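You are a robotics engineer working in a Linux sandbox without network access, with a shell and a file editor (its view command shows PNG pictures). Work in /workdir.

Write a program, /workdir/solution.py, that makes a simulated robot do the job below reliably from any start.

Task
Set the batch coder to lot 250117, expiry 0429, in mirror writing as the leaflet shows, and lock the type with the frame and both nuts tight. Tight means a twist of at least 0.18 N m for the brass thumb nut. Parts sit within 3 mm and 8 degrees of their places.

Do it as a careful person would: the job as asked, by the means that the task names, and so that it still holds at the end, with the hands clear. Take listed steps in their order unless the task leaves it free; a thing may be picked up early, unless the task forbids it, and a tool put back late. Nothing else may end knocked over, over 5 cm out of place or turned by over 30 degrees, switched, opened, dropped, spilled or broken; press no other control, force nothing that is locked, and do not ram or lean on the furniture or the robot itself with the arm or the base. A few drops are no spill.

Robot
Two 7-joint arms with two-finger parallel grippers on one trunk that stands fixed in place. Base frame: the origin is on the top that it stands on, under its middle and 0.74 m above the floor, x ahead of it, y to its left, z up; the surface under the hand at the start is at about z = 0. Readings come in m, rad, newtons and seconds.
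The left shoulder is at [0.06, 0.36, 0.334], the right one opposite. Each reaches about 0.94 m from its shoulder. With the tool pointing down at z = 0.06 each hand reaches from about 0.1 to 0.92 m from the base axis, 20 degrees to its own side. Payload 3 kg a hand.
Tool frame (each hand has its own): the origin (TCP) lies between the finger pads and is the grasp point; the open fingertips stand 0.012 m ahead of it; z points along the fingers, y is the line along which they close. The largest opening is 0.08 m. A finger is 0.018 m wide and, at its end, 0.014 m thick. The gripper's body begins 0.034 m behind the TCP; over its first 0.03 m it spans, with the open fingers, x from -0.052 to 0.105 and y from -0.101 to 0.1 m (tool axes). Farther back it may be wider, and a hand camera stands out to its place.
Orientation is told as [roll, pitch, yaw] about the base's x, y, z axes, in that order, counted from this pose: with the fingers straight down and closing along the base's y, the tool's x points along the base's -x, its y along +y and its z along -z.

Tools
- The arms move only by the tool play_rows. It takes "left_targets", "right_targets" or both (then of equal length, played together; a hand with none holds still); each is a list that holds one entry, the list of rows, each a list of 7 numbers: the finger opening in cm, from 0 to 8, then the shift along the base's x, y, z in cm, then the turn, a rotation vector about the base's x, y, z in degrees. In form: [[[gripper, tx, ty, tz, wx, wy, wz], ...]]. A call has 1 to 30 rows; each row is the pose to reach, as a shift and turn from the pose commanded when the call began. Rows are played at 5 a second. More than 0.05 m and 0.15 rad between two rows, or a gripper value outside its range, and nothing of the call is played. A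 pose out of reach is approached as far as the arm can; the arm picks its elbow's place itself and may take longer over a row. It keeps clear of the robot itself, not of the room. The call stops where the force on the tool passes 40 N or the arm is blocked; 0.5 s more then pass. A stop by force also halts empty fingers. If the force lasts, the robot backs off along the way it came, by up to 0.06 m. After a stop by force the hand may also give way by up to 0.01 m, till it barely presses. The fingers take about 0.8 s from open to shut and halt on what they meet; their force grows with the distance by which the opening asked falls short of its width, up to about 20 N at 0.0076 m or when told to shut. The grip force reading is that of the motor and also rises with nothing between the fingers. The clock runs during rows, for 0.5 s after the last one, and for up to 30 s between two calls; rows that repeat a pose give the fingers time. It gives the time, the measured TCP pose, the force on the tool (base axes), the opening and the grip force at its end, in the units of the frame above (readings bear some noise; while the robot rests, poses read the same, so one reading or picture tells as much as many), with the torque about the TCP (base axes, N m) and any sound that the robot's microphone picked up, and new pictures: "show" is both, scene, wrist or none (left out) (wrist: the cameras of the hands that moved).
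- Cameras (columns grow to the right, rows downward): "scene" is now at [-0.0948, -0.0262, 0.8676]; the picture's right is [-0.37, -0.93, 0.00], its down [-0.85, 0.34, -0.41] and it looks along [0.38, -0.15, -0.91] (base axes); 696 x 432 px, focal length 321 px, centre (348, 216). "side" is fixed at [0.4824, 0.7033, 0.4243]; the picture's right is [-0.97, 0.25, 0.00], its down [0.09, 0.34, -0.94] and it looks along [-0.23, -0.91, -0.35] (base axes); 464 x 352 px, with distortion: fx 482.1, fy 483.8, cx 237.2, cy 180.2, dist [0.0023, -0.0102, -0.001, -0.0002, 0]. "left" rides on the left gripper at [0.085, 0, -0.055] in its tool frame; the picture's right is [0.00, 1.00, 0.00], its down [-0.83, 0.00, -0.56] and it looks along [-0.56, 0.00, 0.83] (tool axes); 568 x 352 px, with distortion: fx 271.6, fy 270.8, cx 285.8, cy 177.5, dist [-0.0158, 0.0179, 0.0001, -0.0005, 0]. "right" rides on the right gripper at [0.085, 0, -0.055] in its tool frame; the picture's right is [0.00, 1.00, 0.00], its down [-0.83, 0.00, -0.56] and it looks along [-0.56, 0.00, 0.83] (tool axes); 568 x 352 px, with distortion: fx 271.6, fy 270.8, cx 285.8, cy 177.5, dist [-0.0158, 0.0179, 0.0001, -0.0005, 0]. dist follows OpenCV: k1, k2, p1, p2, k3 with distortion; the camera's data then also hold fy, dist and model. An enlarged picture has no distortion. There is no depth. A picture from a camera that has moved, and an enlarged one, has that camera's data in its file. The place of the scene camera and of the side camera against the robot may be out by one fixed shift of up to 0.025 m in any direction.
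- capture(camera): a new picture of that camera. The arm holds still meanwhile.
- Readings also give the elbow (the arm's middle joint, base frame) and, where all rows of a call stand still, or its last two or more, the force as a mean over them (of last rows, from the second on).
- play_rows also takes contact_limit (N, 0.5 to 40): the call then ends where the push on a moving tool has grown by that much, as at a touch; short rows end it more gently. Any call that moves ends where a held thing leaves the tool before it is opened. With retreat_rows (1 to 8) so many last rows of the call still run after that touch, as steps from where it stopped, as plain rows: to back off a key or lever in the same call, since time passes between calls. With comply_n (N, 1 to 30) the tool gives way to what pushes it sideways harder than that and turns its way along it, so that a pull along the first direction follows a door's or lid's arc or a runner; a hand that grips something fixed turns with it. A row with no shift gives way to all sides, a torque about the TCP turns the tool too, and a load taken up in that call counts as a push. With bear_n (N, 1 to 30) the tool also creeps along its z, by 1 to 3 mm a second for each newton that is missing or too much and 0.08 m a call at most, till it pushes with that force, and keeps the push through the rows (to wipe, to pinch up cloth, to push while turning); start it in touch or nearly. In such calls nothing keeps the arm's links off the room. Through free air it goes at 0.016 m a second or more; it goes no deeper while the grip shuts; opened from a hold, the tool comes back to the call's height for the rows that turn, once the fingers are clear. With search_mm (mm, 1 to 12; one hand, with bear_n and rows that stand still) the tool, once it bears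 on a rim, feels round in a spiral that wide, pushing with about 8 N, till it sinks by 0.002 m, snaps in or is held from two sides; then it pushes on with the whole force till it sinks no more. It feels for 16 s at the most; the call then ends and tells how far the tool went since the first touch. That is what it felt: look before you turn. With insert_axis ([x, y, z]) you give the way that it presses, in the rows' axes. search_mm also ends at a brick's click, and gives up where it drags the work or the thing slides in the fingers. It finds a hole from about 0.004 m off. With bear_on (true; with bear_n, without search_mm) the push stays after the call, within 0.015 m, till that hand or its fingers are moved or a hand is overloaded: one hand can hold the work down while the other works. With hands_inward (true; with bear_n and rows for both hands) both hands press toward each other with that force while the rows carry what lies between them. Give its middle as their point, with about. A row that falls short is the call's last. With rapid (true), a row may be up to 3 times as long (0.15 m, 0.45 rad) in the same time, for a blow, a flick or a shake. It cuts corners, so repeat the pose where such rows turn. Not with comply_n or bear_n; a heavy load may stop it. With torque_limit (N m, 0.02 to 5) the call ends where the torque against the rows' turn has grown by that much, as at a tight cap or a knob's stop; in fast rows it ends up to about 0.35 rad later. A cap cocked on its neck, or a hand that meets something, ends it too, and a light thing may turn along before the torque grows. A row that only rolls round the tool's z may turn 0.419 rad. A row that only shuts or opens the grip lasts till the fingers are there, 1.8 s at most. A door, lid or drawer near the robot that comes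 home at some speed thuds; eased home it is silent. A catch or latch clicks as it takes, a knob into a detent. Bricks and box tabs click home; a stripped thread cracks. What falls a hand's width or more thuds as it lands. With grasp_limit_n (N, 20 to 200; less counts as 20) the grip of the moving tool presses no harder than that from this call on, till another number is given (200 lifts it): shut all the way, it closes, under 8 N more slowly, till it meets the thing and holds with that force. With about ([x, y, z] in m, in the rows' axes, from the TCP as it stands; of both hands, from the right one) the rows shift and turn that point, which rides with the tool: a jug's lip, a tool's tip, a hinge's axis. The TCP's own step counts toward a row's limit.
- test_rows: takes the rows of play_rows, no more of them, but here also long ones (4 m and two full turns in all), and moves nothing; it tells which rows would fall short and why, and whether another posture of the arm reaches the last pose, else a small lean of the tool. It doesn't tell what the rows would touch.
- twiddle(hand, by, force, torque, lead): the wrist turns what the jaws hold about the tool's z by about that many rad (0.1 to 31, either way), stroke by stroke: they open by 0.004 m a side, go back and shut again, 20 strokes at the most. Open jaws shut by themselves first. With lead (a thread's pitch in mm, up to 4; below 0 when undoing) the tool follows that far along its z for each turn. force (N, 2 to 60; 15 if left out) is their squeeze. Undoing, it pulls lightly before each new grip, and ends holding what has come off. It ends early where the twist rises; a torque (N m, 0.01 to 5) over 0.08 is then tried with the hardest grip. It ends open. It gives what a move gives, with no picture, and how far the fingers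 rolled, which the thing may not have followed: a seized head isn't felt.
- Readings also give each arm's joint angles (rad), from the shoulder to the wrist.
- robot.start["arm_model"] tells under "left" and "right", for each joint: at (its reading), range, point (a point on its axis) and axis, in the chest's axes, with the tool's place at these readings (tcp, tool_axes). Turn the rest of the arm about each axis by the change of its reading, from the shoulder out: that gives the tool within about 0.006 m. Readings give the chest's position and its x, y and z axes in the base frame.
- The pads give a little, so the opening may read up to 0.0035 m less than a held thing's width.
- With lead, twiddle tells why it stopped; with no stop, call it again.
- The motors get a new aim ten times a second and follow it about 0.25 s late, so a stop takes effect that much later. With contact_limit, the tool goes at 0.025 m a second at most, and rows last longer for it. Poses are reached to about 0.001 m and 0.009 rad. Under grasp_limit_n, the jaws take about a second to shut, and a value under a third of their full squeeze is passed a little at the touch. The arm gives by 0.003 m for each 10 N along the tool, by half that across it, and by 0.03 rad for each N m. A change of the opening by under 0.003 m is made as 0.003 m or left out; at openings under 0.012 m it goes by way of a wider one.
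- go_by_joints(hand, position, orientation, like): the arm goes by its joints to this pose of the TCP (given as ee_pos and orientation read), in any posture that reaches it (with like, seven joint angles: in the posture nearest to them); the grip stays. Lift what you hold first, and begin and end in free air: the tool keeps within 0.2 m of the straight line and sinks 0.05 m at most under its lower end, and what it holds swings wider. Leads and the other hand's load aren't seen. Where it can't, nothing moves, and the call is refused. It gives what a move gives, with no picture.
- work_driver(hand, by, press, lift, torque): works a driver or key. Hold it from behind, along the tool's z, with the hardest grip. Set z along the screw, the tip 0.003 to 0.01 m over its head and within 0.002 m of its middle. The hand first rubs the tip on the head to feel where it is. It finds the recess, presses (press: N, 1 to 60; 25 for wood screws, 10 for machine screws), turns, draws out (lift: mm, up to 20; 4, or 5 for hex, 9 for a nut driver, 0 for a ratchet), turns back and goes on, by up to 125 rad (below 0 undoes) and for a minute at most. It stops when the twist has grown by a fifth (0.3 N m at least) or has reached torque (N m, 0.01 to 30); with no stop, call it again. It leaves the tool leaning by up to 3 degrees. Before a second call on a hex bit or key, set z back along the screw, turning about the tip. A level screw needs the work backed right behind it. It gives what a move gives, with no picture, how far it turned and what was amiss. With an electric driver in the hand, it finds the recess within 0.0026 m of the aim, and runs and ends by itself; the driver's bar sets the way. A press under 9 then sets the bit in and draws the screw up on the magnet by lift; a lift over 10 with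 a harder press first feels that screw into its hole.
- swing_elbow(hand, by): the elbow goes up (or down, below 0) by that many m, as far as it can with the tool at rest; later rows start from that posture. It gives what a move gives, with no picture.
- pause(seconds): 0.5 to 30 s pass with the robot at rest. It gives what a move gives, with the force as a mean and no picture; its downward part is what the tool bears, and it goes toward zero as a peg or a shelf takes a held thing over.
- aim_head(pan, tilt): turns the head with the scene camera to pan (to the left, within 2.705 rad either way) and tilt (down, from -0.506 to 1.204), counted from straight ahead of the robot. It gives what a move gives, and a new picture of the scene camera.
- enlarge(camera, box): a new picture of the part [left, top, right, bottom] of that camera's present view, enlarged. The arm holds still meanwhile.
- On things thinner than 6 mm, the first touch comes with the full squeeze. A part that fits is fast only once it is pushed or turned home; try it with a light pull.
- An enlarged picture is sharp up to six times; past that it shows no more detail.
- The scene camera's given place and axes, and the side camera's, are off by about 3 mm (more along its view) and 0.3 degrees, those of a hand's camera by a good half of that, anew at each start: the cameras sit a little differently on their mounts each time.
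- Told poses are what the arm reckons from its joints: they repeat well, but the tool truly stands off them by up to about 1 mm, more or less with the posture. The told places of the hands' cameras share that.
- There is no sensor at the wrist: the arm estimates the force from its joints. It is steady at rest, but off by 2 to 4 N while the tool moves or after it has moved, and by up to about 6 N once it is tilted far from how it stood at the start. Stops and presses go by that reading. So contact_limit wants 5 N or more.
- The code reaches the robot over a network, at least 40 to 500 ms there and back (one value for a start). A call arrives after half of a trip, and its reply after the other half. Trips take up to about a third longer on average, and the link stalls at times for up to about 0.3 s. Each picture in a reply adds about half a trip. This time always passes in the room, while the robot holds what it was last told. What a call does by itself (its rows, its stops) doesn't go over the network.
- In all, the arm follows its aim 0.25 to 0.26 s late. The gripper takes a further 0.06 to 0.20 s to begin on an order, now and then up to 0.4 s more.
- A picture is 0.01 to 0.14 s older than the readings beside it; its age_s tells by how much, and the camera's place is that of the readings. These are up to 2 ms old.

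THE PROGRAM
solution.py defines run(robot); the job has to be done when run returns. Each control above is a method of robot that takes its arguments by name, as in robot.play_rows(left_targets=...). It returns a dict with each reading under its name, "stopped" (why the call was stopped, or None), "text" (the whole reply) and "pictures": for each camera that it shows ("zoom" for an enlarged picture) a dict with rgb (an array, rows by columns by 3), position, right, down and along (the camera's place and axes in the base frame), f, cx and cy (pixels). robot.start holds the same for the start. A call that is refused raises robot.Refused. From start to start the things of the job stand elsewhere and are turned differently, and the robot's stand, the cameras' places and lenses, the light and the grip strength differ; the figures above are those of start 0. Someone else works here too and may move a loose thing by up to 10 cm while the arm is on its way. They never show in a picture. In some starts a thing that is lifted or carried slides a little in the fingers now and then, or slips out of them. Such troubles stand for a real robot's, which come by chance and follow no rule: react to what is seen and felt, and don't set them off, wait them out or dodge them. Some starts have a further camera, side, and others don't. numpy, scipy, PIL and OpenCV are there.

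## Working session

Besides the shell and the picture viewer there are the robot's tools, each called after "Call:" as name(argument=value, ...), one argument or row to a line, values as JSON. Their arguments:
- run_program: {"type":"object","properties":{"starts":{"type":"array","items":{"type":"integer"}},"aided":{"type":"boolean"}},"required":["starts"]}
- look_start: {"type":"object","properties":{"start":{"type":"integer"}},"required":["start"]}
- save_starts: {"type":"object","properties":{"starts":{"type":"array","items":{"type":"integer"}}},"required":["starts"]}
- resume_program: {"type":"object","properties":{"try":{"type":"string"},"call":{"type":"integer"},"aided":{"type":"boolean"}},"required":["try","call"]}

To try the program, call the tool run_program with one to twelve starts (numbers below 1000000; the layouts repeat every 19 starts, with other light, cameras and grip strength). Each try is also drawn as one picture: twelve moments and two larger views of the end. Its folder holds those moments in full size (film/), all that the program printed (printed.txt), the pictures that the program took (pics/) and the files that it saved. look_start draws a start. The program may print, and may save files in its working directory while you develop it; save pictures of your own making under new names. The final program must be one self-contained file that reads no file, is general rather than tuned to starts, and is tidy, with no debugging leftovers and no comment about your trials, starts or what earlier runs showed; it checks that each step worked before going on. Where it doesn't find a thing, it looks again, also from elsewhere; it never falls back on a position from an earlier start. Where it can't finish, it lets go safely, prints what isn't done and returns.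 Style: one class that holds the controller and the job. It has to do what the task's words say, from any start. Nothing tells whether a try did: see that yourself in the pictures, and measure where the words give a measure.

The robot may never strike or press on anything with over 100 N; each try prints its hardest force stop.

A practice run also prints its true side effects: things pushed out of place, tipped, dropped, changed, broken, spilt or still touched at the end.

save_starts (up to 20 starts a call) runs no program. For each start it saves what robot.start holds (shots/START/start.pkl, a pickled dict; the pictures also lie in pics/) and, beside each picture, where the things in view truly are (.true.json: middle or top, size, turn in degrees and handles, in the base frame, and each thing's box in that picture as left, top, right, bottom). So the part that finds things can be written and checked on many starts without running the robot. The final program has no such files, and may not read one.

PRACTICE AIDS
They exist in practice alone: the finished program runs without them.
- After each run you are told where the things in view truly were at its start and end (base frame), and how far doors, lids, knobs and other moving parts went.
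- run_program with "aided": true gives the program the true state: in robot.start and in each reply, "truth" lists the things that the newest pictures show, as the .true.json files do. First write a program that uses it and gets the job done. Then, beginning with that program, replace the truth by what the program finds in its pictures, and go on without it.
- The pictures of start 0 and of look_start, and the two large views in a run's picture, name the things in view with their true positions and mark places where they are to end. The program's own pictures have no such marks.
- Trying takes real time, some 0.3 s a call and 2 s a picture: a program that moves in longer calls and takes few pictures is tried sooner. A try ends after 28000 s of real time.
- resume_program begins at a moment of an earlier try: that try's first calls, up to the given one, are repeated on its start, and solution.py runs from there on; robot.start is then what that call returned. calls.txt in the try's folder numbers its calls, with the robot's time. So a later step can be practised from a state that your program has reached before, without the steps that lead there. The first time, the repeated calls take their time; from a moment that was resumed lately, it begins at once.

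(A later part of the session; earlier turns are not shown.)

```bash
cd /workdir && sed -n 420,660p src/f_job.py; cat x2.py; cat build.py; cat dev_tail.py
```

```text
        self.opening = grasp.opening
        self.travel(at(z=35) @ grasp.pose)
        if self.rows_reach(steps(self.aim, grasp.pose, stride=12)) and self.feel(grasp.pose) < 2.5:
            self.grip(0)
        if self.opening or not grasp.width - 3.5 < self.width() < grasp.span + 1:
            self.grip(grasp.opening)
            self.move(raised(self.aim, grasp.pose[2, 3] + 35))
            self.arm.barred.append(grasp.pose)
            return False
        self.held = Record(thing=thing, pose=grasp.held, width=min(self.width(), grasp.width))
        self.things = [other for other in self.things if other is not thing]
        if thing is self.frame:
            thing.pose = None
        self.move(at(z=35) @ self.aim)
        return True

    def put_down(self, goals=(), tilt=False):
        """Set the held thing on a free part of the board; with goals, where it can be taken in a better way."""
        held, pitch = self.held, upright_pitch(inverse(self.aim))
        if tilt:
            pitch = LOWEST_PITCH if held.thing.stance == "on its head" else max(LOWEST_PITCH, upright_pitch(held.pose))
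        pose, thing = first_of(itertools.chain(self.landings(pitch, goals), self.landings(pitch, ())),
                               "there is no room to put it down")
        self.travel(at(z=20) @ pose)
        if self.feel(at(z=-0.7) @ pose, 7) > 8:
            raise RuntimeError("it met something on the way down")
        self.release(min(80, held.width + 12), 45)
        if thing.part is FRAME:
            self.frame = thing
        else:
            self.things.append(thing)

    def landings(self, pitch, goals):
        """The hand's poses in which the held thing would rest on the board, each with the thing as it would stand."""
        part, held, obstacles = self.held.thing.part, self.held.pose, self.obstacles()
        standing = [solid for solid in obstacles if top_of(solid) > BOARD_HIGH + 1]
        spots = carry(self.board, lattice(120, 300, 15).reshape(-1, 3))
        room = np.min([distance(spots, solid) for solid in standing], 0)
        cost = length(spots - [400, 150 * self.arm.side, 0]) / 100 - np.minimum(room, 50) / 10
        for spot in spots[np.argsort(cost)][:150:3]:
            for yaw in sorted(range(0, 360, 30), key=lambda yaw: abs(twist(self.arm, hand_pose(spot, yaw)) + 45)):
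                landed = resting(part, hand_pose(spot, yaw, pitch) @ held, spot, BOARD_HIGH)
                pose, flat = landed @ inverse(held), resting(part, settled(landed), spot, BOARD_HIGH)
                if (effort(self.arm, pose) > 2.5 or clearance(posed(landed, part.boxes), standing) < 8
                        or not has_room(pose, self.held.width + 12, BOARD_HIGH, obstacles, 2)
                        or not can_reach(self.arm, pose)):
                    continue
                thing = Record(**{**vars(self.held.thing), "pose": flat, "stance": stance_of(part, flat),
                                  "ground": BOARD_HIGH, "looks": 0})
                if not goals or any(ranked_grasps(thing, goals, obstacles, (self.arm, self.other), limit=3)):
                    yield pose, thing

    def release(self, opening, rise):
        self.held = None
        self.grip(opening)
        self.move(at(z=rise) @ self.aim)

    # ------------------------------------------------------------ fitting

    def hand_for(self, pose):
        """The hand's pose that gives the held thing this pose on the holder."""
        return self.holder @ pose @ inverse(self.held.pose)

    def height_over(self, seat):
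        return (inverse(self.holder @ seat) @ self.pose() @ self.held.pose)[2, 3]

    def bring(self, seat, high, low, points):
        """Bring the held thing over its seat, and look at it from two heights."""
        self.travel(self.hand_for(at(z=high) @ seat))
        self.look_at_work(TOP_CORNERS)
        self.move(self.hand_for(at(z=low + 12) @ seat))
        if self.feel(self.hand_for(at(z=low) @ seat)) > 3:
            raise RuntimeError("it met something over the holder")
        self.look_at_work(points)

    def set_type(self, pocket):
        seats = [pocket.pose @ turn(Z, flip) for flip in ((0, 180) if pocket.figure == "0" else (0,))]
        seat = self.take(TYPE, pocket.figure, seats)
        around = carry(pocket.pose, corners(box((-25, 25), (-20, 20), (POCKET_DEEP, POCKET_DEEP))))
        self.bring(seat, 45, 13, around)
        for count in range(4):
            if abs((inverse(seat) @ inverse(self.holder) @ self.hand_for(seat) @ at(z=PAD))[0, 3]) > 2:
                raise RuntimeError("it has slid in the fingers, which would meet its neighbours")
            self.move(self.hand_for(at(*self.chance.normal(0, 0.3 * count, 2), POCKET_DEEP + 1.5) @ seat))
            self.play([self.aim] * 3, bear_n=8, search_mm=3, insert_axis=[0, 0, -1])
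            if self.height_over(seat) < 1.5:
                break
            self.move(at(z=14 - self.height_over(seat)) @ self.aim)
            self.look_at_work(around)
        else:
            raise RuntimeError("it does not go into its pocket")
        self.release(self.width() + 3.5, 30)
        view = self.look(carry(self.holder @ seat, corners(box((-14, 14), (-14, 14), (15, 30)))))
        figure, match, pose = read_figure(view, self.holder @ seat, 2.0)
        if match < 0.55 or figure != pocket.figure or figure != "0" and pose[:3, 1] @ self.holder[:3, 1] < 0:
            raise RuntimeError("its figure does not show in the pocket")
        self.fitted.append((TYPE, pocket.pose))

    def set_frame(self):
        seat = at(z=FRAME_SEAT)
        if not self.frame_is_home():
            self.take(FRAME, None, [seat])
            if not any(self.lower_frame(seat) for _ in range(5)):
                raise RuntimeError("it does not go over the types and the studs")
            self.release(FRAME_WIDE + 8, 30)
            self.frame.pose = self.holder @ seat
            if not self.frame_is_home():
                raise RuntimeError("it does not lie flat on the holder")
        self.frame.pose = None
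        self.fitted.append((FRAME, seat))

    def frame_is_home(self):
        """Whether the frame, if it is on the holder at all, shows lying flat in its place."""
        home = self.holder @ at(z=FRAME_SEAT)
        if length(place(self.frame.pose) - place(home)) > 12:
            return False
        self.stand_over(place(home), yaw_of(self.aim), FRAME_WIDE + 8)
        pose, share = fit([self.look()], FRAME, home, [2, 2, 5, 4, 4, 1], (5, 3, 2, 1, 0.6),
                          self.fitted_boxes(TYPE) + posed(self.holder, STUDS, 1))
        return share > 0.5 and (np.abs(six(inverse(home) @ pose)) < [2.5, 2.5, 3.5, 2.5, 1.5, 2]).all()

    def lower_frame(self, seat):
        """Measure from beside the holder, which the frame would hide, and coax it down. Gives whether it went."""
        sides = (self.hand_for(at(y=y * np.sign(self.holder[0, 1]), z=35) @ seat) for y in (75, -75))
        self.travel(first_of((pose for pose in sides if can_reach(self.arm, pose)
                              and has_room(pose, FRAME_WIDE, 0, self.obstacles(), 5)), "there is no room beside it"))
        self.look_at_work(TOP_CORNERS)
        for height in (35, 20):
            self.move(self.hand_for(at(z=height) @ seat))
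        for span in (0, 1.1, 1.4, 1.7, 1.4, 2.0):
            if span:
                self.wiggle(self.hand_for(at(z=self.height_over(seat) - 1.6) @ seat), span)
            self.feel(at(z=3.5 - self.height_over(seat)) @ self.aim, 6)
            if self.height_over(seat) < 5.5:
                return True
        self.move(at(z=35 - self.height_over(seat)) @ self.aim)
        return False

    def wiggle(self, pressed, span):
        """Circle round a pose in which the hand presses lightly."""
        angles = np.linspace(0, 6 * np.pi, 18) + self.chance.uniform(0, 2 * np.pi)
        circle = [at(radius * np.cos(angle), radius * np.sin(angle)) @ pressed @ turn(Z, 0.5 * np.sin(1.7 * angle))
                  for angle, radius in zip(angles, span * np.linspace(1.2, 0.4, 18))]
        self.play([pressed, *circle, pressed])

    def set_nut(self, stud):
        seat = at(*stud + NUT_SEAT * Z)
        if not any(part is NUT and length(place(pose) - place(seat)) < 1 for part, pose in self.fitted):
            self.start_nut(stud)
            self.fitted.append((NUT, seat))
        self.screw_nut(stud)
        self.stand_over(place(self.holder), yaw_of(self.aim), NUT_OPENING)
        self.locate_holder([self.look()])

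    def stroke_ways(self, stud):
        """For each arm and each way round: a cost, the arm, and the yaws on the holder between which it turns a nut."""
        for arm, flip in itertools.product((self.arm, self.other), (0, 180)):
            yaws = np.add((80, -8) if stud[0] < 0 else (8, -80), flip)  # so the fingers pass the types
            poses = [self.holder @ hand_pose(stud + NUT_SEAT * Z, yaw) for yaw in np.linspace(*yaws, 5)]
            if can_reach(arm, *poses):
                yield max(effort(arm, pose) for pose in poses) + 0.8 * (arm is not self.arm), arm, yaws

    def start_nut(self, stud):
        """Slide a nut over the tip of a stud."""
        self.take(NUT, None, [at(*stud + NUT_SEAT * Z) @ turn(Z, yaw) for yaw in range(0, 360, 30)])
        yaws = [yaws[0] for _, arm, yaws in sorted(self.stroke_ways(stud), key=lambda way: way[0]) if arm is self.arm]
        yaw = (yaws + [-self.arm.side * 45 - heading(self.holder[:3, 0])])[0]
        self.held.pose = self.held.pose @ turn(Z, -yaw_of(FINGERS_DOWN @ self.held.pose))
        on_tip = at(*stud + (STUD_HIGH + NUT_HIGH) * Z) @ turn(Z, yaw)
        around = stud + corners(box((-40, 40), (-45, 45), (0, 0)))
        self.bring(on_tip, 30, 4, around)
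        for count in range(4):
            self.move(self.hand_for(at(*self.chance.normal(0, 0.3 * count, 2), 1.5) @ on_tip))
            self.play([self.aim] * 3, bear_n=6, search_mm=2.5, insert_axis=[0, 0, -1])
            if -8 < self.height_over(on_tip) < -2.5:
                break
            self.move(at(z=5 - self.height_over(on_tip)) @ self.aim)
            self.look_at_work(around)
        else:
            raise RuntimeError("it does not go onto its stud")
        self.release(NUT_OPENING, 0)

    def look_at_nut(self, nut):
        view = self.look(carry(nut, corners(box((-22, 22), (-22, 22), (-14, 2)))))
        pose, share = fit([view], NUT, nut, [1.5, 1.5, 2, 0.2, 0.2, 0.1], (3, 2, 1.2, 0.7, 0.5),
                          alike=self.fitted_boxes(TYPE))
        if share < 0.3:
            raise RuntimeError("the nut does not show on its stud")
        return at(*place(pose)) @ turn(Z, heading(self.holder[:3, 0]))

    def screw_nut(self, stud):
        """Turn a nut down, stroke by stroke, till it sits on the frame and keeps standing the twist asked for."""
        _, arm, (first, last) = first_of(sorted(self.stroke_ways(stud), key=lambda way: way[0]), "it is out of reach")
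        nut, grasp = self.holder @ at(*stud + (NUT_SEAT + 4) * Z), hand_pose([0, 0, PAD - 1], first)
        if arm is not self.arm or length(six(inverse(nut @ grasp) @ self.aim)) > 10:
            self.move(raised(self.aim, LOW_WAY))
            self.use(arm)
            self.opening = NUT_OPENING
            self.travel(at(z=20) @ nut @ grasp)
            nut = self.look_at_nut(nut)
            if self.feel(nut @ grasp) > 2.5:
                raise RuntimeError("the fingers met something beside the nut")
        start, twists = place(nut), [0.0] * 3
        for count in range(26):
            nut = self.look_at_nut(nut)
            back = np.clip((start - place(nut))[:2] / 2, -1, 1)  # the strokes tend to walk the loose holder away
            self.move(at(*back) @ nut @ grasp)
            height = nut[2, 3] - HOLDER_TOP - NUT_SEAT
            if height > 0.9 and count < 10:
                self.spin(first - last)
                continue
            twists = twists[1:] + [self.tighten(first - last)]
            if height < 2.5 and np.mean(twists) > 1.1 * TIGHT and min(twists[1:]) > TIGHT:
                return self.move(at(z=40) @ self.aim)
        raise RuntimeError(f"it stands {height:.1f} mm over its seat, at a twist of {np.mean(twists):.2f} N m")

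    def spin(self, angle):
        """Three quick strokes: grip, turn, open and go back."""
        arc = [self.aim @ turn(Z, part) for part in np.linspace(0, angle, 5)]
        self.turn_nut((arc + arc[::-1]) * 3, ([0] * 5 + [self.opening] * 5) * 3)

    def tighten(self, angle):
        """One slow stroke; on a tight nut the pads slip. Gives by how much the torque falls as the fingers open."""
        arc = [self.aim @ turn(Z, part) for part in np.linspace(0, angle, 9)]
        held = self.turn_nut(arc + arc[-1:] * 3, [0] * 12)
        free = self.turn_nut(arc[-1:] * 3, [self.opening] * 3)
        self.turn_nut(arc[::-2], [self.opening] * 5)
        return held - free

    def turn_nut(self, poses, openings):
        """Gives the torque about the vertical at the end of the rows."""
        if stopped := self.play(poses, openings, torque_limit=0.7):
            raise RuntimeError(stopped)
        return self.readings[f"{self.arm.hand}_ft_torque"][2]


def run(robot):
    BatchCoder(robot).run()
WORDS='zero one two three four five six seven eight nine'.split()
def run_(self):
    self.attempt('bench',self.find_bench)
    T={(t['name'],tuple(t['centre'])):t for tr in [self.robot.start.get('truth',[])]+[v.truth for v in DEV.views] for t in tr}
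    odd={str(WORDS.index(t['name'].split()[1])) for t in T.values() if 'figure' in t['name'] and abs(t['centre'][2]-0.021)>.002}
    log('odd',odd)
    for f in sorted(odd):
        for t in self.things:
            if t.stance=='upright' and t.figure==f and t.ground>4 and sum(p.figure==f for p in POCKETS)>1: t.figure='3'
        self.attempt('type '+f,self.set_type,[p for p in POCKETS if p.figure==f][0])
    self.attempt('clear',self.clear_hands)
BatchCoder.run=run_
import sys,glob,re
src=''.join(open(f).read() for f in sorted(glob.glob('/workdir/src/*.py')))
a=sys.argv[1:]
if a[:1]==['final']: out=src
else:
    cfg={k:(int(v) if v.isdigit() else v) for k,v in (x.split('=') for x in a)}
    out=src+open('/workdir/dev_tail.py').read().replace('__CFG__',repr(cfg))
    if 'extra' in cfg: out+=open('/workdir/'+cfg['extra']).read()
    if 'run' in cfg: print([l for l in open('/workdir/runs/%s/log.txt'%cfg['run']) if l.startswith('==== step %d '%cfg['step'])])
compile(out,'solution.py','exec'); open('/workdir/solution.py','w').write(out); print(len(src.split('\n')),'lines')


# ================================================================ DEV
import pickle, time, os, sys, traceback
np.set_printoptions(precision=2, suppress=True, linewidth=200)
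DEV = Record(out=None, calls=0, depth=0, views=[], step=0, cfg=__CFG__, truth=[], joints=[])
PARTS = dict(TYPE=TYPE, NUT=NUT, FRAME=FRAME, TRAYS=TRAYS, LEAFLET=LEAFLET)
def pname(p): return ([k for k, v in PARTS.items() if v is p] + ['HOLDER'])[0]
def log(*a): print(' ' * DEV.depth + ' '.join(str(x) for x in a), file=DEV.out)
def fmt(x):
    if isinstance(x, np.ndarray) and x.shape == (4, 4):
        if x[2, 2] < -0.3: return 'H%s y%.1f p%.1f' % (place(x).round(1), wrap(yaw_of(x)), np.degrees(np.arctan2(x[2, 0], -x[2, 2])))
        return 'P%s y%.1f l%.1f' % (place(x).round(1), heading(x[:3, 0]), lean(x))
    if isinstance(x, np.ndarray): return str(x.round(1)) if x.size < 7 else 'arr'
    if isinstance(x, Record):
        d = vars(x)
        if 'stance' in d: return '<%s %s %s g%g s%.2f>' % (x.stance, x.figure, '-' if x.pose is None else '%s y%.0f z%.0f l%.0f' % (middle(x.part, x.pose).round(1), heading(x.pose[:3, 0]), heading(x.pose[:3, 2]), lean(x.pose)), x.ground, d.get('score', 0))
        if 'use' in d: return '<%s %s %s o%.0f c%.1f>' % (x.use, d['arm'].hand if 'arm' in d else '', fmt(x.pose), x.opening, x.cost)
        if 'boxes' in d: return pname(x)
        if 'hand' in d: return x.hand
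        if 'smooth' in d: return 'view%d' % x.n
        return 'rec'
    if isinstance(x, (list, tuple)): return '[%s]' % ','.join(map(fmt, x)) if len(x) < 3 else '[..]'
    if isinstance(x, float): return '%.2f' % x
    return getattr(x, '__name__', None) or str(x)
class Spy:
    def __init__(s, r): s.r = r; s.start = r.start; s.Refused = r.Refused
    def __getattr__(s, name):
        def call(**kw):
            try: res = getattr(s.r, name)(**kw)
            except s.r.Refused as e:
                log('.refused', name, str(e)[:150]); raise
            DEV.calls += 1
            if res.get('truth'): DEV.truth = res['truth']
            if name in ('play_rows', 'go_by_joints', 'swing_elbow'):
                h = DEV.job.arm.hand; rows = kw.get(h + '_targets', [[]])[0]
                extra = [l[:150] for l in res['text'].split('\n') if not l.startswith(('t:', 'left_', 'right_', 'chest', 'head', 'stopped in', 'truth', 'left joints allow', 'right joints allow', 'hardest press', 'stops so far', 'the left tool went', 'the right tool went'))]
                log('.%d' % DEV.calls, res['t'], h[0], len(rows) if rows else 'HOP', ' '.join('%s=%s' % (k[:6], v) for k, v in kw.items() if not isinstance(v, list)), np.array(res[h + '_ee_pos']) * 1000, np.degrees(res[h + '_orientation']).round(1), 'F', res[h + '_ft_force'], 'Tz', round(res[h + '_ft_torque'][2], 3), 'w', round(res[h + '_width'] * 1000, 1), res[h + '_grasp_force'], 'q3 %.1f q7 %.0f' % (res[h + '_joint angles'][2], np.degrees(res[h + '_joint angles'][6])), 'UNSOUND' if not is_sound(DEV.job.arm, np.array(res[h + '_joint angles'])) else '', (res['stopped'] or '')[10:110], extra or '')
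            if 'left_joint angles' in res: DEV.joints.append((DEV.calls, name, DEV.job.arm.hand, {k: v for k, v in res.items() if k.startswith(('left_', 'right_'))}, kw))
            if name == 'test_rows' and res['text'] != 'every row is in reach': log('.test', res['text'][:170])
            return res
        return call
def traced(name):
    inner = getattr(BatchCoder, name)
    def outer(self, *a, **k):
        log('>', name, *map(fmt, a)); DEV.depth += 1
        try: r = inner(self, *a, **k)
        except Exception as e:
            log('!', repr(e)[:200]); raise
        finally: DEV.depth -= 1
        if r is not None: log('<', name, fmt(r))
        return r
    setattr(BatchCoder, name, outer)
for _n in 'find_bench calibrate survey identify find inspect choose_grasp pick put_down release look_at_work look_at_nut tighten wiggle frame_is_home lower_frame recover start_nut screw_nut locate_frame locate_holder height_over look_over'.split():
    if hasattr(BatchCoder, _n): traced(_n)
_look = BatchCoder.look
def look_(self, points=None):
    v = _look(self, points); v.n = DEV.calls; v.fits = []
    DEV.views.append(Record(**{k: x for k, x in vars(v).items() if k != 'smooth'})); DEV.views[-1].truth = DEV.truth
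    return v
BatchCoder.look = look_
_fit = fit
def fit(views, part, guess, *a, **k):
    pose, share = _fit(views, part, guess, *a, **k)
    if len(views) == 1 and sys._getframe(1).f_code.co_name not in ('examine', '<listcomp>', '<genexpr>', 'fit_from'):
        log('fit', views[0].n, pname(part), fmt(pose), 'moved', six(inverse(guess) @ pose), 'share %.2f' % share); views[0].fits.append((pname(part), pose))
    return pose, share
_refit = refit_held
def refit_held(view, part, guess, alike):
    pose, share = _refit(view, part, guess, alike)
    log('held', view.n, pname(part), fmt(pose), 'moved', six(inverse(guess) @ pose), 'share %.2f' % share); view.fits.append((pname(part), pose))
    return pose, share
_read = read_figure
def read_figure(view, pose, *a):
    r = _read(view, pose, *a)
    if a: log('read', view.n, r[0], '%.2f' % r[1], 'flip' if r[2][:3, 1] @ pose[:3, 1] < 0 else '')
    return r
class P(pickle.Pickler):
    def persistent_id(s, o): return next((k for k, v in PARTS.items() if v is o), None)
class U(pickle.Unpickler):
    def persistent_load(s, k): return PARTS[k]
_attempt = BatchCoder.attempt
def attempt_(self, name, step, *a):
    DEV.step += 1; cfg = DEV.cfg
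    if DEV.step < cfg.get('step', 0): return True
    if DEV.step == cfg.get('step'):
        DEV.calls, state = U(open('/workdir/runs/%s/state%02d.pkl' % (cfg['run'], DEV.step), 'rb')).load()
        vars(self).update(state); self.readings = self.robot.start if 'left_ee_pos' in self.robot.start else state['readings']
    if DEV.step > cfg.get('last', 99): return True
    P(open('state%02d.pkl' % DEV.step, 'wb')).dump((DEV.calls, {k: ({a: b for a, b in v.items() if a != 'pictures'} if k == 'readings' else v) for k, v in vars(self).items() if k != 'robot'}))
    log('==== step', DEV.step, name, 'after call', DEV.calls, 'cpu %.0f' % time.process_time(), time.strftime('%T'))
    r = _attempt(self, name, step, *a)
    if DEV.step == 1 and self.frame:
        log('holder', fmt(self.holder), 'board', fmt(self.board), 'leaflet', fmt(self.leaflet), 'frame', fmt(self.frame), [six(a.camera.error) for a in (self.arm, self.other)])
        for t in self.things: log('  have', fmt(t))
    return r
BatchCoder.attempt = attempt_
def run(robot):
    DEV.out = open('log.txt', 'w', buffering=1)
    if 'step' in DEV.cfg:
        DEV.job = BatchCoder.__new__(BatchCoder); DEV.job.robot = Spy(robot)
    else: DEV.job = BatchCoder(Spy(robot))
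    try: DEV.job.run()
    except Exception: log(traceback.format_exc()); print(traceback.format_exc()[-900:])
    finally: pickle.dump(DEV.views, open('views.pkl', 'wb')); pickle.dump(DEV.joints, open('joints.pkl', 'wb'))
```

```bash
cd /workdir && cat src/b_shapes.py src/c_fit.py
```

```text
# ---------------------------------------------------------------- the hand and the parts

TIP = 12.0  # how far the fingertips stand ahead of the tool's origin
PALM = [box((-20, 20), (-102, 102), (-34, -52)), box((-32, 32), (-102, 102), (-52, -100)),
        box((-28, -53), (-32, 32), (-42, -84)), box((-14, 14), (-15, 15), (-15, 15), at(90, 0, -62) @ turn(Y, -34)),
        box((30, 85), (-8, 8), (-60, -95)), box((-60, 60), (-60, 60), (-100, -260))]


def fingers(opening):
    boxes = []
    for side in (-1, 1):
        def across(inner, outer):
            return side * (opening / 2 + inner), side * (opening / 2 + outer)
        boxes += [box((-9, 9), across(0, 14), (-6, TIP - 3)), box((-6.5, 6.5), across(0, 14), (TIP - 3, TIP)),
                  box((-10, 10), across(9, 20), (-6, -15)), box((-11, 11), across(9, 26), (-15, -34))]
    return boxes


WARM, BRASS, COOL, BLUE, LIGHT = np.float32([[1, 0, -1], [0.7, 0.4, -0.95], [-1, 0, 1], [0, 0.3, 0.7], [1 / 3] * 3])


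def edge_points(start, end, first_face, second_face, colour, spacing):
    """Rows of [point, direction, the normals of the two faces that meet there, the colour that falls off there]."""
    start, end = np.array(start, float), np.array(end, float)
    count = max(3, int(length(end - start) / spacing))
    margin = min(0.2, 1.2 / length(end - start))
    return [[start + share * (end - start), unit(end - start), first_face, second_face, colour]
            for share in np.linspace(margin, 1 - margin, count)]


def box_edges(solid, rounding, colour, spacing=1.2):
    middle, half = solid
    half, rows = half - rounding, []
    for along, first, second in ((X, Y, Z), (Y, Z, X), (Z, X, Y)):
        for a, b in itertools.product((-1, 1), repeat=2):
            centre = place(middle) + (a * first + b * second) * half
            rows += edge_points(centre - along * half, centre + along * half, a * first, b * second, colour, spacing)
    return rows


def rim_edges(x, y, wide, deep, colour, hole=False, spacing=2.0):
    """The edges of a rectangular top face at z = 0, or of a hole in it."""
    rows, half = [], np.array([wide, deep, 0]) / 2
    for out, along in ((X, Y), (-X, Y), (Y, X), (-Y, X)):
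        centre = np.array([x, y, 0]) + out * half
        rows += edge_points(centre - along * half, centre + along * half, Z, -out if hole else out, colour, spacing)
    return rows


def circle_edges(radius, z, face, colour, hole=False):
    rows = []
    for angle in np.linspace(0, 2 * np.pi, int(radius * 5), endpoint=False):
        out = np.array([np.cos(angle), np.sin(angle), 0])
        rows.append([out * radius + z * Z, np.cross(Z, out), face, -out if hole else out, colour])
    return rows


def shape(boxes, outline=(), rims=(), rounding=0.0, covers=()):
    """Outline edges count where they bound the part in a picture; rims count wherever their top face shows.

    covers are boxes that go with the part and may hide its edges.
    """
    edges = np.array([*outline, *rims], float)
    return Record(boxes=boxes, edges=edges, is_rim=np.arange(len(edges)) >= len(outline), rounding=rounding,
                  covers=covers)


def posed_edges(pose, rows):
    return [[carry(pose, point), *(np.array(ways) @ pose[:3, :3].T), colour] for point, *ways, colour in rows]


# A type: origin under its foot, y toward the top of its figure.
TYPE_WIDE, FOOT_LONG, FOOT_HIGH, BODY_LONG, TYPE_HIGH = 13.0, 22.0, 8.8, 17.2, 25.0
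TYPE_BOXES = [box((-TYPE_WIDE / 2, TYPE_WIDE / 2), (-FOOT_LONG / 2, FOOT_LONG / 2), (0, FOOT_HIGH)),
              box((-TYPE_WIDE / 2, TYPE_WIDE / 2), (-BODY_LONG / 2, BODY_LONG / 2), (FOOT_HIGH - 2, TYPE_HIGH))]
TYPE = shape(TYPE_BOXES, outline=[row for solid in TYPE_BOXES for row in box_edges(solid, 0.8, WARM)], rounding=0.8)

# The holder: origin in the middle of its top, y toward the lot row. Mirror writing runs from +x to -x.
HOLDER_HIGH, POCKET_DEEP, POCKET_PITCH, ROW_Y, STUD_X, STUD_HIGH = 24.0, 8.0, 17.0, 16.0, 69.0, 17.5
POCKETS = [Record(figure=figure, pose=at(((len(text) - 1) / 2 - k) * POCKET_PITCH, y, -POCKET_DEEP))
           for text, y in ((LOT, ROW_Y), (EXPIRY, -ROW_Y)) for k, figure in enumerate(text)]
STUDS = [box((x - 3, x + 3), (-3, 3), (0, STUD_HIGH)) for x in (-STUD_X, STUD_X)]
BLOCK = box((-90, 90), (-42, 42), (-HOLDER_HIGH, 0))
HOLDER_RIMS = rim_edges(0, 0, 180, 84, COOL) + [row for pocket in POCKETS for row in rim_edges(
    *place(pocket.pose)[:2], 13.8, 22.8, BLUE, hole=True, spacing=1.5)]

# The frame: origin in the middle of its top, y toward the long window.
FRAME_WIDE, FRAME_THICK = 58.0, 5.0
FRAME_HOLES = [(0, ROW_Y, 100, 18.2), (0, -ROW_Y, 66, 18.2), (STUD_X, 0, 6.9, 6.9), (-STUD_X, 0, 6.9, 6.9)]
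FRAME = shape([box((-83, 83), (-FRAME_WIDE / 2, FRAME_WIDE / 2), (-FRAME_THICK, 0))],
              rims=rim_edges(0, 0, 166, FRAME_WIDE, LIGHT) + [
                  row for hole in FRAME_HOLES for row in rim_edges(*hole, LIGHT, hole=True)])

# A nut: origin in the middle of its top.
NUT_RADIUS, NUT_HIGH, KNURL_HIGH = 13.0, 11.0, 8.5
NUT = shape([box((-12.6, 12.6), (-5.2, 5.2), (-NUT_HIGH, 0), turn(Z, yaw)) for yaw in (0, 45, 90, 135)],
            outline=circle_edges(NUT_RADIUS, 0, Z, BRASS) + circle_edges(NUT_RADIUS, -KNURL_HIGH, -Z, BRASS),
            rims=circle_edges(3.3, 0, Z, LIGHT, hole=True))

# The board, known by the rims of its two trays: origin over its middle at their top, x away from the robot.
BOARD_HIGH, RIM_HIGH = 8.0, 4.5
BOARD = box((-150, 150), (-330, 330), (-RIM_HIGH - BOARD_HIGH, -RIM_HIGH))
RAILS = [box((50, 120), (y - 3, y + 3), (-RIM_HIGH, 3.5)) for y in (-50, 50)]
TRAYS = shape([box(xs, np.add(ys, y), (-RIM_HIGH, 0)) for y in (-216, 216) for xs, ys in (
    ((-102, -97), (-79, 79)), ((27, 32), (-79, 79)), ((-102, 32), (-79, -74)), ((-102, 32), (74, 79)))],
    rims=[row for y in (-216, 216) for row in rim_edges(-35, y, 133.5, 158, WARM, spacing=4.0)
          + rim_edges(-35, y, 125, 150, WARM, hole=True, spacing=4.0)])

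# The leaflet leans back behind the board: origin on the table under its lower edge, x away from the robot.
LEAFLET_BEHIND, LEAFLET_FACE = 176.0, at(0, 0, 7) @ turn(Y, -54)
LEAFLET = shape([box((-1, 325), (-222, 222), (-8, 0), LEAFLET_FACE)],
                rims=posed_edges(LEAFLET_FACE, rim_edges(160, 0, 320, 420, LIGHT, spacing=4.0)))


def holder_with(fitted):
    """The shape of the holder with some parts, each at its pose, on it."""
    boxes = STUDS + [solid for part, pose in fitted for solid in posed(pose, part.boxes)]
    return shape([BLOCK, *boxes], rims=HOLDER_RIMS, covers=posed(np.eye(4), boxes, 1))


def oval(x, y, wide, high):
    return [(x + wide * np.cos(angle), y + high * np.sin(angle)) for angle in np.linspace(0, 2 * np.pi, 25)]


# The middle lines of the figures on the types, seen from above.
STROKES = {
    "0": [oval(0, 0, 3.7, 6)],
    "1": [[(2.6, 3), (-0.6, 6), (-0.6, -6)]],
    "2": [[(3.4, 3.5), (2.3, 5.3), (0, 6), (-2.4, 5.2), (-3.5, 2.8), (-2.8, 0.9), (3.5, -6), (-3.7, -6)]],
    "3": [[(3.1, 4), (2, 5.4), (0, 5.9), (-2.3, 5.1), (-3.2, 3), (-2.3, 0.9), (0, 0), (-2.6, -0.9), (-3.6, -3),
           (-2.6, -5.2), (0, -6.1), (2.3, -5.5), (3.5, -4.2)]],
    "4": [[(-1.8, -6), (-1.9, 6), (3.9, -2.4), (-3.8, -2.3)]],
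    "5": [[(-3.2, 6), (2.6, 6), (2.8, 0.4), (0, 1.7), (-2.6, 0.7), (-3.7, -2), (-2.6, -4.9), (0, -6), (2.2, -5.4),
           (3.5, -4)]],
    "7": [[(3.6, 6), (-3.7, 6), (1.1, -6)]],
    "8": [oval(0, 3, 3.1, 2.9), oval(0, -3, 3.7, 3)],
    "9": [oval(0, 2.3, 3.65, 3.6), [(-3.7, 2.3), (-3.7, -2), (-2.7, -4.9), (0, -6.1), (2, -5.7), (3.3, -4.7)]],
}


# ---------------------------------------------------------------- pictures and fitting

def lens_of(picture):
    """The pose, focal lengths and centre of the camera that took a picture."""
    return Record(pose=pose_of(picture["position"], [picture[key] for key in ("right", "down", "along")]),
                  focal=np.array([picture["f"], picture.get("fy", picture["f"])]),
                  centre=np.array([picture["cx"], picture["cy"]]) - 0.5, size=np.array(picture["rgb"].shape[1::-1]))


def project(view, points):
    local = carry(inverse(view.pose), points)
    return local[..., :2] / np.maximum(local[..., 2:], 1.0) * view.focal + view.centre


def sight(view, pixels):
    """The directions in which a view's pixels look."""
    plane = (np.asarray(pixels, float) - view.centre) / view.focal
    return np.concatenate([plane, np.ones_like(plane[..., :1])], -1) @ view.pose[:3, :3].T


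def on_level(view, pixels, height):
    ways = sight(view, pixels)
    return place(view.pose) + ways * (height - view.pose[2, 3]) / np.minimum(ways[..., 2:], -1e-3)


def in_picture(view, pixels, margin=2):
    return ((pixels > margin) & (pixels < view.size - 1 - margin)).all(-1)


def sample(image, pixels):
    pixels = pixels.astype(np.float32)
    return cv2.remap(image, pixels[..., 0], pixels[..., 1], cv2.INTER_LINEAR, borderMode=cv2.BORDER_REPLICATE)


def visible_edges(view, part, pose, blockers=(), alike=()):
    """The edge points that a view should show, the way across each, and the colour that falls off that way."""
    eye = carry(inverse(pose), place(view.pose))
    point, along, first, second, colour = part.edges.swapaxes(0, 1)
    to_eye = eye - point
    faces = (to_eye * first).sum(1) > 0, (to_eye * second).sum(1) > 0
    across = unit(np.cross(along, to_eye))
    outward = np.where(part.is_rim[:, None], second, first + second)
    across *= np.sign((across * outward).sum(1))[:, None]
    point = point + across * part.rounding
    shown = np.where(part.is_rim, faces[0], faces[0] != faces[1]) & ~hidden(eye, point, part.covers)
    if part.rounding:
        shown &= ~hidden(eye, point + across * (0.45 * part.rounding + 0.3), part.boxes, reach=9)
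    point, across = carry(pose, point), across @ pose[:3, :3].T
    shown &= in_picture(view, project(view, point), 4)
    shown[shown] = ~hidden(place(view.pose), point[shown], [*view.blockers, *blockers])
    shown[shown] = ~hidden(place(view.pose), point[shown], alike, reach=2)
    return point[shown], across[shown], colour[shown]


def find_edges(view, point, across, colour, reach):
    """How far off each edge point the picture's edge lies, how clear it is, and the size of a pixel there."""
    pixel = carry(inverse(view.pose), point)[:, 2] / view.focal[0]
    step = np.maximum(reach / 10, 0.35 * pixel)
    offsets = np.arange(-12, 13) * step[:, None]
    profile = sample(view.smooth, project(view, point[:, None] + offsets[..., None] * across[:, None]))
    profile = np.einsum("nkc,nc->nk", profile, colour)
    fall = profile[:, :-4] + profile[:, 1:-3] - profile[:, 3:-1] - profile[:, 4:]
    best = (fall * (1 - 0.5 * np.linspace(-1, 1, 21) ** 2))[:, 1:-1].argmax(1) + 1
    before, peak, after = (fall[np.arange(len(best)), best + k] for k in (-1, 0, 1))
    between = np.clip(0.5 * (after - before) / np.maximum(2 * peak - before - after, 1e-3), -1, 1)
    return (best - 10 + between) * step, np.clip((peak - 3) / 14, 0, 1), pixel


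def fit(views, part, guess, spread, reaches=(2.5, 1.5, 0.8, 0.5, 0.4), blockers=(), alike=()):
    """Move a part till its edges lie on those in the views.

    spread tells how far the guess may be off along and about the part's own axes. Edges are left out
    where they lie behind a blocker, or before or behind a box that is alike in colour.
    Gives the pose and the share of its edges that were found.
    """
    pose, spread, share = guess, np.array(spread, float), 0.0
    for reach in reaches:
        found = []
        for view in views:
            point, across, colour = visible_edges(view, part, pose, blockers, alike)
            if len(point):
                lever = np.radians(np.cross(point - place(pose), across))
                rates = np.hstack([across @ pose[:3, :3], lever @ pose[:3, :3]])
                found.append((rates, *find_edges(view, point, across, colour, reach)))
        if sum(len(item[0]) for item in found) < 12:
            return guess, 0.0
        rates, offsets, clarity, pixel = (np.concatenate(column) for column in zip(*found))
        gone = six(inverse(guess) @ pose)
        change, scale = np.zeros(6), np.maximum(0.7 * pixel, reach / 5)
        for widen in (4, 2, 1, 1, 1):
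            weights = clarity / (1 + ((offsets - rates @ change) / (scale * widen)) ** 2) ** 2 / (1.5 * scale) ** 2
            change = np.linalg.solve(rates.T @ (rates * weights[:, None]) + np.diag(spread ** -2),
                                     rates.T @ (weights * offsets) - gone / spread ** 2)
        pose = pose @ from_six(change)
        share = np.mean((clarity > 0.2) & (np.abs(offsets - rates @ change) < np.maximum(1.2 * pixel, 0.2)))
    return pose, share
```

```bash
cd /workdir && cat src/d_find.py; cat /tmp/t_plan.py; cat st.sh; cat devlib.py; ls runs | tail -20
```

```text
# ---------------------------------------------------------------- finding the large parts

def lattice(half_x, half_y, cell):
    """Points of the plane z = 0, as rows along y and columns along x."""
    x, y = np.meshgrid(*(np.arange(-int(half / cell), int(half / cell) + 1) * cell for half in (half_x, half_y)))
    return np.dstack([x, y, 0 * x])


def search(views, part, plane, yaws, reach, cell=2.5):
    """The poses in a plane, within reach of its origin, where a part's rims best match the views' edges."""
    rims = part.edges[part.is_rim]
    span = int(length(rims[:, 0]).max() / cell) + 2
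    points, grain = lattice(reach[0] + span * cell, reach[1] + span * cell, cell), 0
    for view in views:
        pixels = project(view, carry(plane, points))
        flat = cv2.GaussianBlur(sample(view.smooth, pixels), (0, 0), 0.6)
        slopes = ((cv2.Sobel(flat, -1, 1, 0) + 1j * cv2.Sobel(flat, -1, 0, 1)) ** 2).sum(-1)
        grain = grain + slopes / (np.abs(slopes) + 90 ** 2) * in_picture(view, pixels, 4)
    found = []
    for yaw in yaws:
        spots, ways = np.rint(carry(turn(Z, yaw), rims[:, 0]) / cell).astype(int), carry(turn(Z, yaw), rims[:, 3])
        pattern = np.zeros((2 * span + 1, 2 * span + 1), complex)
        np.add.at(pattern, (spots[:, 1] + span, spots[:, 0] + span), (ways[:, 0] + 1j * ways[:, 1]) ** 2)
        score = sum(cv2.matchTemplate(np.float32(piece(grain)), np.float32(piece(pattern)), cv2.TM_CCORR)
                    for piece in (np.real, np.imag))
        _, best, _, (column, row) = cv2.minMaxLoc(score)
        found.append((best, plane @ at(*points[row + span, column + span]) @ turn(Z, yaw)))
    return [pose for _, pose in sorted(found, key=lambda item: -item[0])]


def locate(views, part, plane, yaws, reach, spread, flips=(0,), blockers=()):
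    """Search for a part and fit the best matches. Gives the pose and the share of its edges that were found."""
    guesses = [pose @ turn(Z, flip) for pose in search(views, part, plane, yaws, reach)[:3] for flip in flips]
    fits = [fit(views, part, guess, spread, (6, 4, 3, 2, 1.5), blockers) for guess in guesses]
    return max(fits, key=lambda item: item[1])


def locate_leaflet(views, board):
    """The leaflet stands behind the board: try it at places along it."""
    fits = [fit(views, LEAFLET, board @ at(LEAFLET_BEHIND, y, -BOARD_HIGH - RIM_HIGH), [4, 6, 0.2, 0.1, 0.3, 1],
                (8, 5, 3, 2)) for y in range(-130, 131, 10)]
    return max(fits, key=lambda item: item[1] * sum(len(visible_edges(view, LEAFLET, item[0])[0]) for view in views))[0]


def refit_held(view, part, guess, alike):
    """Fit a thing that is held along its y. It may have slid or swung between the pads."""
    def fit_from(start, swing):
        return fit([view], part, start, [2, 0.7, 2, 0.3, swing, 0.1 if part is NUT else 0.5],
                   (3, 2, 1.2, 0.7, 0.5, 0.4), alike=alike if part is not FRAME else ())

    def best_of(angles, swing):
        fits = [fit_from(guess, swing)]
        if fits[0][1] < 0.75:
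            fits += [fit_from(guess @ at(x, 0, z) @ turn(Y, angle), swing)
                     for x, z, angle in itertools.product((0, -4, 4), (0, -4, -8), angles)]
        return max(fits, key=lambda item: item[1])

    free = best_of((0, -12, 12), 4)
    if part is FRAME:
        return free
    level_fit = best_of((0,), 0.02)  # a small thing's swing is hard to tell, so it must fit clearly better
    return free if free[1] > level_fit[1] + 0.2 else level_fit


# ---------------------------------------------------------------- finding and reading types and nuts

GLYPH_CELL, PATCH_CELL = 0.25, 0.6
STANCES = {"upright": (TYPE, np.eye(4), 180), "on its wide side": (TYPE, turn(Y, 90), 360),
           "on its narrow side": (TYPE, turn(X, 98), 360), "on its head": (TYPE, turn(X, 180), 180),
           "nut": (NUT, np.eye(4), 1)}


def draw_figure(strokes):
    points = lattice(5.25, 7.5, GLYPH_CELL)
    image = np.zeros(points.shape[:2], np.float32)
    for stroke in strokes:
        spots = np.rint((np.array(stroke) - points[0, 0, :2]) / GLYPH_CELL * 16).astype(np.int32)
        cv2.polylines(image, [spots], False, 1.0, 8, cv2.LINE_8, 4)
    return cv2.GaussianBlur(image, (0, 0), 2)


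FIGURES = {figure: draw_figure(strokes) for figure, strokes in STROKES.items()}


def read_figure(view, pose, slack=0.75):
    """The figure on a type, how well it matches, and the type's pose with y toward the figure's top."""
    face = carry(pose, lattice(5.25 + slack, 7.5 + slack, GLYPH_CELL) + (TYPE_HIGH + 0.6) * Z)
    ink = cv2.GaussianBlur(-sample(view.smooth[..., 0], project(view, face)), (0, 0), 1)
    match, figure, flip = max((cv2.matchTemplate(image, pattern, cv2.TM_CCOEFF_NORMED).max(), figure, flip)
                              for figure, pattern in FIGURES.items()
                              for flip, image in ((0, ink), (180, ink[::-1, ::-1].copy())))
    return figure, match, pose @ turn(Z, flip)


def faces(view, pose):
    """Whether a type's figure shows in a view."""
    top = carry(pose, TYPE_HIGH * Z)
    return unit(place(view.pose) - top) @ pose[:3, 2] > 0.35 and in_picture(view, project(view, top), 8)


def chroma(view):
    return (view.smooth @ WARM) / (view.smooth.sum(-1) + 30)


def warmth(view):
    """From 0 to 1, how far each pixel has the colour of wood or brass, or the glare of brass."""
    red, green, blue = view.smooth.transpose(2, 0, 1)
    glare = (np.minimum(red, green) > max(225, 1.35 * np.median(green))) & (red > blue + 12)
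    return np.clip((chroma(view) - view.tint - 0.07) / 0.08 + 3 * glare, 0, 1).astype(np.float32)


def middle(part, pose):
    return carry(pose, 0.5 * TYPE_HIGH * Z if part is TYPE else -0.5 * NUT_HIGH * Z if part is NUT else 0 * Z)


def lowest(part, pose):
    return min(corners(solid)[:, 2].min() for solid in posed(pose, part.boxes))


def resting(part, pose, point, height):
    """The pose shifted so that the part stands over the point, on a surface of that height."""
    shift = np.subtract(point[:2], middle(part, pose)[:2])
    return at(*shift, height - lowest(part, pose)) @ pose


def stance_of(part, pose):
    if part is not TYPE:
        return "nut" if part is NUT else "frame"
    axis = np.abs(pose[2, :3]).argmax()
    return ("on its wide side", "on its narrow side", "upright" if pose[2, 2] > 0 else "on its head")[axis]


def warm_spots(view, known):
    """The places of warm patches in a wide view that none of the known boxes accounts for."""
    mask = cv2.morphologyEx(np.uint8(warmth(view) > 0.5), cv2.MORPH_CLOSE, np.ones((3, 3)))
    points = on_level(view, np.stack([columns, rows], -1), 0.0)
    mask[rows, columns] = ~hidden(place(view.pose), points, [*view.blockers, *known])
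    _, _, stats, centres = cv2.connectedComponentsWithStats(cv2.morphologyEx(mask, cv2.MORPH_OPEN, np.ones((3, 3))))
    points = on_level(view, centres[1:], BOARD_HIGH + 10)
    areas = stats[1:, cv2.CC_STAT_AREA] * (carry(inverse(view.pose), points)[:, 2] / view.focal[0]) ** 2
    return list(points[(areas > 90) & (areas < 5000)])


def patch_of(view, point, known):
    """A small picture round a point: 1 where it is warm, -1 where it is not, 0 where that tells nothing."""
    points = point + lattice(42, 42, PATCH_CELL) @ view.pose[:3, :3].T
    pixels = project(view, points)
    warm = cv2.morphologyEx(sample(warmth(view), pixels), cv2.MORPH_CLOSE, cv2.getStructuringElement(2, (7, 7)))
    image, eye = (2 * warm - 1) * in_picture(view, pixels, 0), place(view.pose)
    image[hidden(eye, points.reshape(-1, 3), view.blockers).reshape(image.shape)] = 0
    image[hidden(eye, points.reshape(-1, 3), known, reach=2).reshape(image.shape) & (image > 0)] = 0
    return Record(view=view, image=np.float32(image), origin=pixels[0, 0], step=pixels[1, 1] - pixels[0, 0])


def silhouette(patch, part, pose):
    image = np.zeros_like(patch.image)
    for solid in posed(pose, part.boxes):
        spots = (project(patch.view, corners(solid)) - patch.origin) / patch.step
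        cv2.fillConvexPoly(image, cv2.convexHull(np.rint(spots * 16).astype(np.int32)), 1.0, cv2.LINE_8, 4)
    return cv2.erode(image, np.ones((2, 2)))


def overlap(patch, part, pose):
    """From 0 to 1, how well a part's silhouette covers the warm patch that it lies on."""
    inside = silhouette(patch, part, pose) > 0
    near = cv2.dilate(np.uint8(inside), np.ones((15, 15))) > 0
    both = np.maximum(patch.image[inside], 0).sum()
    return both / (np.abs(patch.image[inside]).sum() + np.maximum(patch.image[near & ~inside], 0).sum() + 20)


def footings(view, pixel, above, supports):
    """Where the middle of a thing seen at a pixel may be, and the height of what it then stands on."""
    for solid in supports:
        height = top_of(solid)
        point = on_level(view, pixel, height + above)
        if distance(point - above * Z, solid) < 2:
            yield point, height
            if height < BOARD_HIGH + 1:
                return


def recognise(view, point, supports, known):
    """Which type or nut a view shows near a point, and how it lies; None if there is none.

    supports are the boxes that it may stand on, the highest first; known are those of all else that is warm.
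    """
    patch, shift, found = patch_of(view, point, known), 26, []
    for stance, (part, tilt, period) in STANCES.items():
        matches = []
        for yaw in range(0, period, 10):
            pose = turn(Z, yaw) @ tilt
            pose = at(*point - middle(part, pose)) @ pose
            pattern = silhouette(patch, part, pose)[shift:-shift, shift:-shift]
            _, best, _, spot = cv2.minMaxLoc(cv2.matchTemplate(patch.image, pattern, cv2.TM_CCORR))
            matches.append((best, yaw, pose, project(view, point) + np.subtract(spot, shift) * patch.step))
        matches.sort(key=lambda match: -match[0])
        others = [match for match in matches if abs(wrap((match[1] - matches[0][1]) * 360 / period)) > 50]
        for _, _, pose, pixel in matches[:1] + others[:1]:
            for spot, height in footings(view, pixel, point[2] - lowest(part, pose), supports):
                found.append(examine(patch, part, stance, resting(part, pose, spot, height), height, known))
    best = max(found, key=lambda thing: thing.score, default=None)
    return best if best and best.score > 0.95 else None


def examine(patch, part, stance, guess, ground, known):
    """Fit one guess at a loose thing, read its figure, and score it."""
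    upward = np.abs(guess[2, :3]) > 0.7
    spread = np.r_[np.where(upward, 1.0, 4), np.where(upward, 0.1 if part is NUT else 10, 2)]
    pose, share = fit([patch.view], part, guess, spread, (3, 2, 1.2, 0.8, 0.5), known)
    score, figure = 0.5 * share + overlap(patch, part, pose) - 0.1 * (stance == "on its head"), None
    if part is TYPE and faces(patch.view, pose):
        figure, match, pose = read_figure(patch.view, pose)
        score, figure = score + 0.6 * (match - 0.6), figure if match > 0.7 else None
    return Record(part=part, stance=stance, pose=pose, ground=ground, figure=figure, score=score, looks=0)


def has_gone(view, thing, blockers):
    """Whether a view shows the place of a type or nut, and shows it empty."""
    centre = middle(thing.part, thing.pose)
    points = centre + lattice(6, 6, 3).reshape(-1, 3)
    pixels = project(view, points)
    if not in_picture(view, pixels, 10).all() or hidden(place(view.pose), points, [*view.blockers, *blockers]).any():
        return False
    return sample(warmth(view), pixels[None]).mean() < 0.15
import sys,time; sys.path.insert(0,'/workdir')
from devlib import *
LY=pickle.load(open('/tmp/lying.pkl','rb'))
def layout(s,rng):
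    st=pickle.load(open(f'/workdir/shots/{s}/start.pkl','rb')); seen={}
    for f in sorted(glob.glob(f'/workdir/shots/{s}/pics/*.true.json')):
        for t in json.load(open(f))['things']: seen[(t['name'],tuple(t['centre']))]=t
    T=list(seen.values()); g=lambda n:[t for t in T if t['name'].startswith(n)]
    job=BatchCoder.__new__(BatchCoder); job.things=[]; job.fitted=[]
    h=g('blue')[0]; f=g('lockin')[0]; l=g('coder l')[0]
    job.holder=truth_pose(h,32); fp=truth_pose(f,21); job.frame=Record(part=FRAME,stance='frame',pose=fp,ground=8,figure=None,looks=0)
    job.board=at(place(fp)[0]-85,place(fp)[1],12.5); job.leaflet=at(l['centre'][0]*1000-99,l['centre'][1]*1000,0)
    for t in g('figure')+g('brass'):
        c=np.array(t['centre'])*1000; nut=t['name'].startswith('brass')
        stance='nut' if nut else 'upright' if t['tilt']<20 else 'on its wide side' if t['tilt']<94 else 'on its narrow side'
        part,tilt,_=STANCES[stance]; ground=8 if c[2]>(12 if stance!='upright' else 17) else 0
        pose=resting(part,turn(Z,t['yaw']+(rng.uniform(0,360) if rng else 0))@tilt,c,ground)
        key=(s,*np.rint(c[:2]).astype(int).tolist())
        if key in LY and not rng: stance,pose=LY[key]; pose=resting(part,pose,c,ground)
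        job.things.append(Record(part=part,stance=stance,pose=pose,ground=ground,figure=None,score=1,looks=0))
    job.arms={h:arm_of(st,h) for h in SIDES}
    job.arm,job.other=job.arms.values()
    for a in job.arms.values(): a.bounds=bounds(job.board[1,3],590)
    return job
if __name__=='__main__':
  rng=np.random.default_rng(int(sys.argv[1])) if len(sys.argv)>1 else None
  for s in range(19):
    job=layout(s,rng); out=[]; t0=time.time(); obst=lambda but:([TABLE]+job.arms['left'].bounds+posed(job.board,[BOARD,*RAILS,*TRAYS.boxes])+posed(job.leaflet,LEAFLET.boxes,1.5)+job.holder_boxes()+job.loose_boxes(but=but)+(job.frame_boxes() if but is not job.frame else []))
    for k,t in enumerate(job.things+[job.frame]):
        goals=[job.holder@POCKETS[k%10].pose] if t.part is TYPE else [job.holder@at(z=6)] if t.part is FRAME else [job.holder@at(69,0,17)@turn(Z,y) for y in range(0,360,30)]
        g=next(ranked_grasps(t,goals,obst(t),list(job.arms.values())),None)
        c=middle(t.part,t.pose)
        if g is None: G=list(grasps(t)); out.append('NONE %s(%d,%d) room %s'%(t.stance[-9:],*c[:2],sorted({(round(yaw_of(g.pose))%360,round(upright_pitch(inverse(g.pose)))) for g in G if has_room(g.pose,g.opening,t.ground,obst(t),g.margin)})[::3]))
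        elif g.use=='move' or g.cost>6: out.append('%s %s(%d,%d) %s p%d c%.1f'%(g.use,t.stance[-9:],*c[:2],g.arm.hand[0],upright_pitch(inverse(g.pose)),g.cost))
    print(s,'%.1fs'%(time.time()-t0),'; '.join(out))
    for arm in job.arms.values():
        for x,y,z,pitch in SURVEY+FURTHER_SURVEY+[(450,310,510,0)]:
            if not can_reach(arm,hand_pose((x,y*arm.side,z),pitch=pitch)): print('   unreachable stop',arm.hand,x,y)
    for x in (-69,69):
        w=[(round(c,1),a.hand[0],int(y[0])) for c,a,y in job.stroke_ways(np.array([x,0,0]))]
        if min(w)[0]>1.5: print('   strokes',x,w)
#!/bin/bash
# st.sh run step [lines] [width]
awk -v a="==== step $2 " -v b="==== step $(($2+1)) " 'index($0,a)==1{f=1} index($0,b)==1{f=0} f' /workdir/runs/$1/log.txt | grep -v "^ *> \(find\|choose_grasp\|height_over\|identify\|inspect\|look_at\)\|^ *< inspect" | sed 's/  */ /g; s/\[ /[/g' | cut -c1-${4:-200} | sed -n "${3:-1,60}p"
import sys, pickle, json, glob
_src=''.join(open(f).read() for f in sorted(glob.glob('/workdir/src/*.py')))
exec(compile(_src,'lib','exec'))
np.set_printoptions(precision=2,suppress=True,linewidth=170)
PARTS = dict(TYPE=TYPE, NUT=NUT, FRAME=FRAME, TRAYS=TRAYS, LEAFLET=LEAFLET)
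def mkview(p,corr=np.eye(4),blockers=()):
    v=lens_of(p); v.told=v.pose; v.pose=v.pose@corr; v.rgb=p['rgb']; v.smooth=cv2.GaussianBlur(np.float32(p['rgb']),(0,0),0.7); v.blockers=list(blockers); return v
def draw(view,items,blockers=(),scale=1):
    im=cv2.resize(np.ascontiguousarray(view.rgb[:,:,::-1]),None,fx=scale,fy=scale,interpolation=cv2.INTER_CUBIC)
    for part,pose in items:
        pt,_,_=visible_edges(view,part,pose,blockers)
        for u in project(view,pt): cv2.circle(im,tuple(int(round(x*16)) for x in (u+.5)*scale-.5),12,(0,0,255) if part is not TYPE else (0,255,0),-1,cv2.LINE_AA,4)
    return np.ascontiguousarray(im[::-1,::-1])
def truth_pose(t,z): return at(t['centre'][0]*1000,t['centre'][1]*1000,z)@turn(Z,t['yaw'])
class U(pickle.Unpickler):
    def persistent_load(s, k): return PARTS[k]
def run_dir(n): return glob.glob('/workdir/runs/%s*'%n)[0]
def load_view(run,n):
    d=run_dir(run); v=[v for v in pickle.load(open(d+'/views.pkl','rb')) if v.n==n][0]
    allv=[x.n for x in pickle.load(open(d+'/views.pkl','rb'))]
    f=sorted(glob.glob(d+'/pics/*zoom.png'))[allv.index(n)]
    v.rgb=cv2.imread(f)[:,:,::-1].copy(); v.smooth=cv2.GaussianBlur(np.float32(v.rgb),(0,0),0.7); return v
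014_start17
014_start2
014_start6
014_start8
014_start9
015_start14
016_start14
017_start14
018_start14
019_start14
020_start14
021_start12
021_start14
022_start12
023_start12
024_start12
025_start12
026_start12
027_start1
027_start9
```

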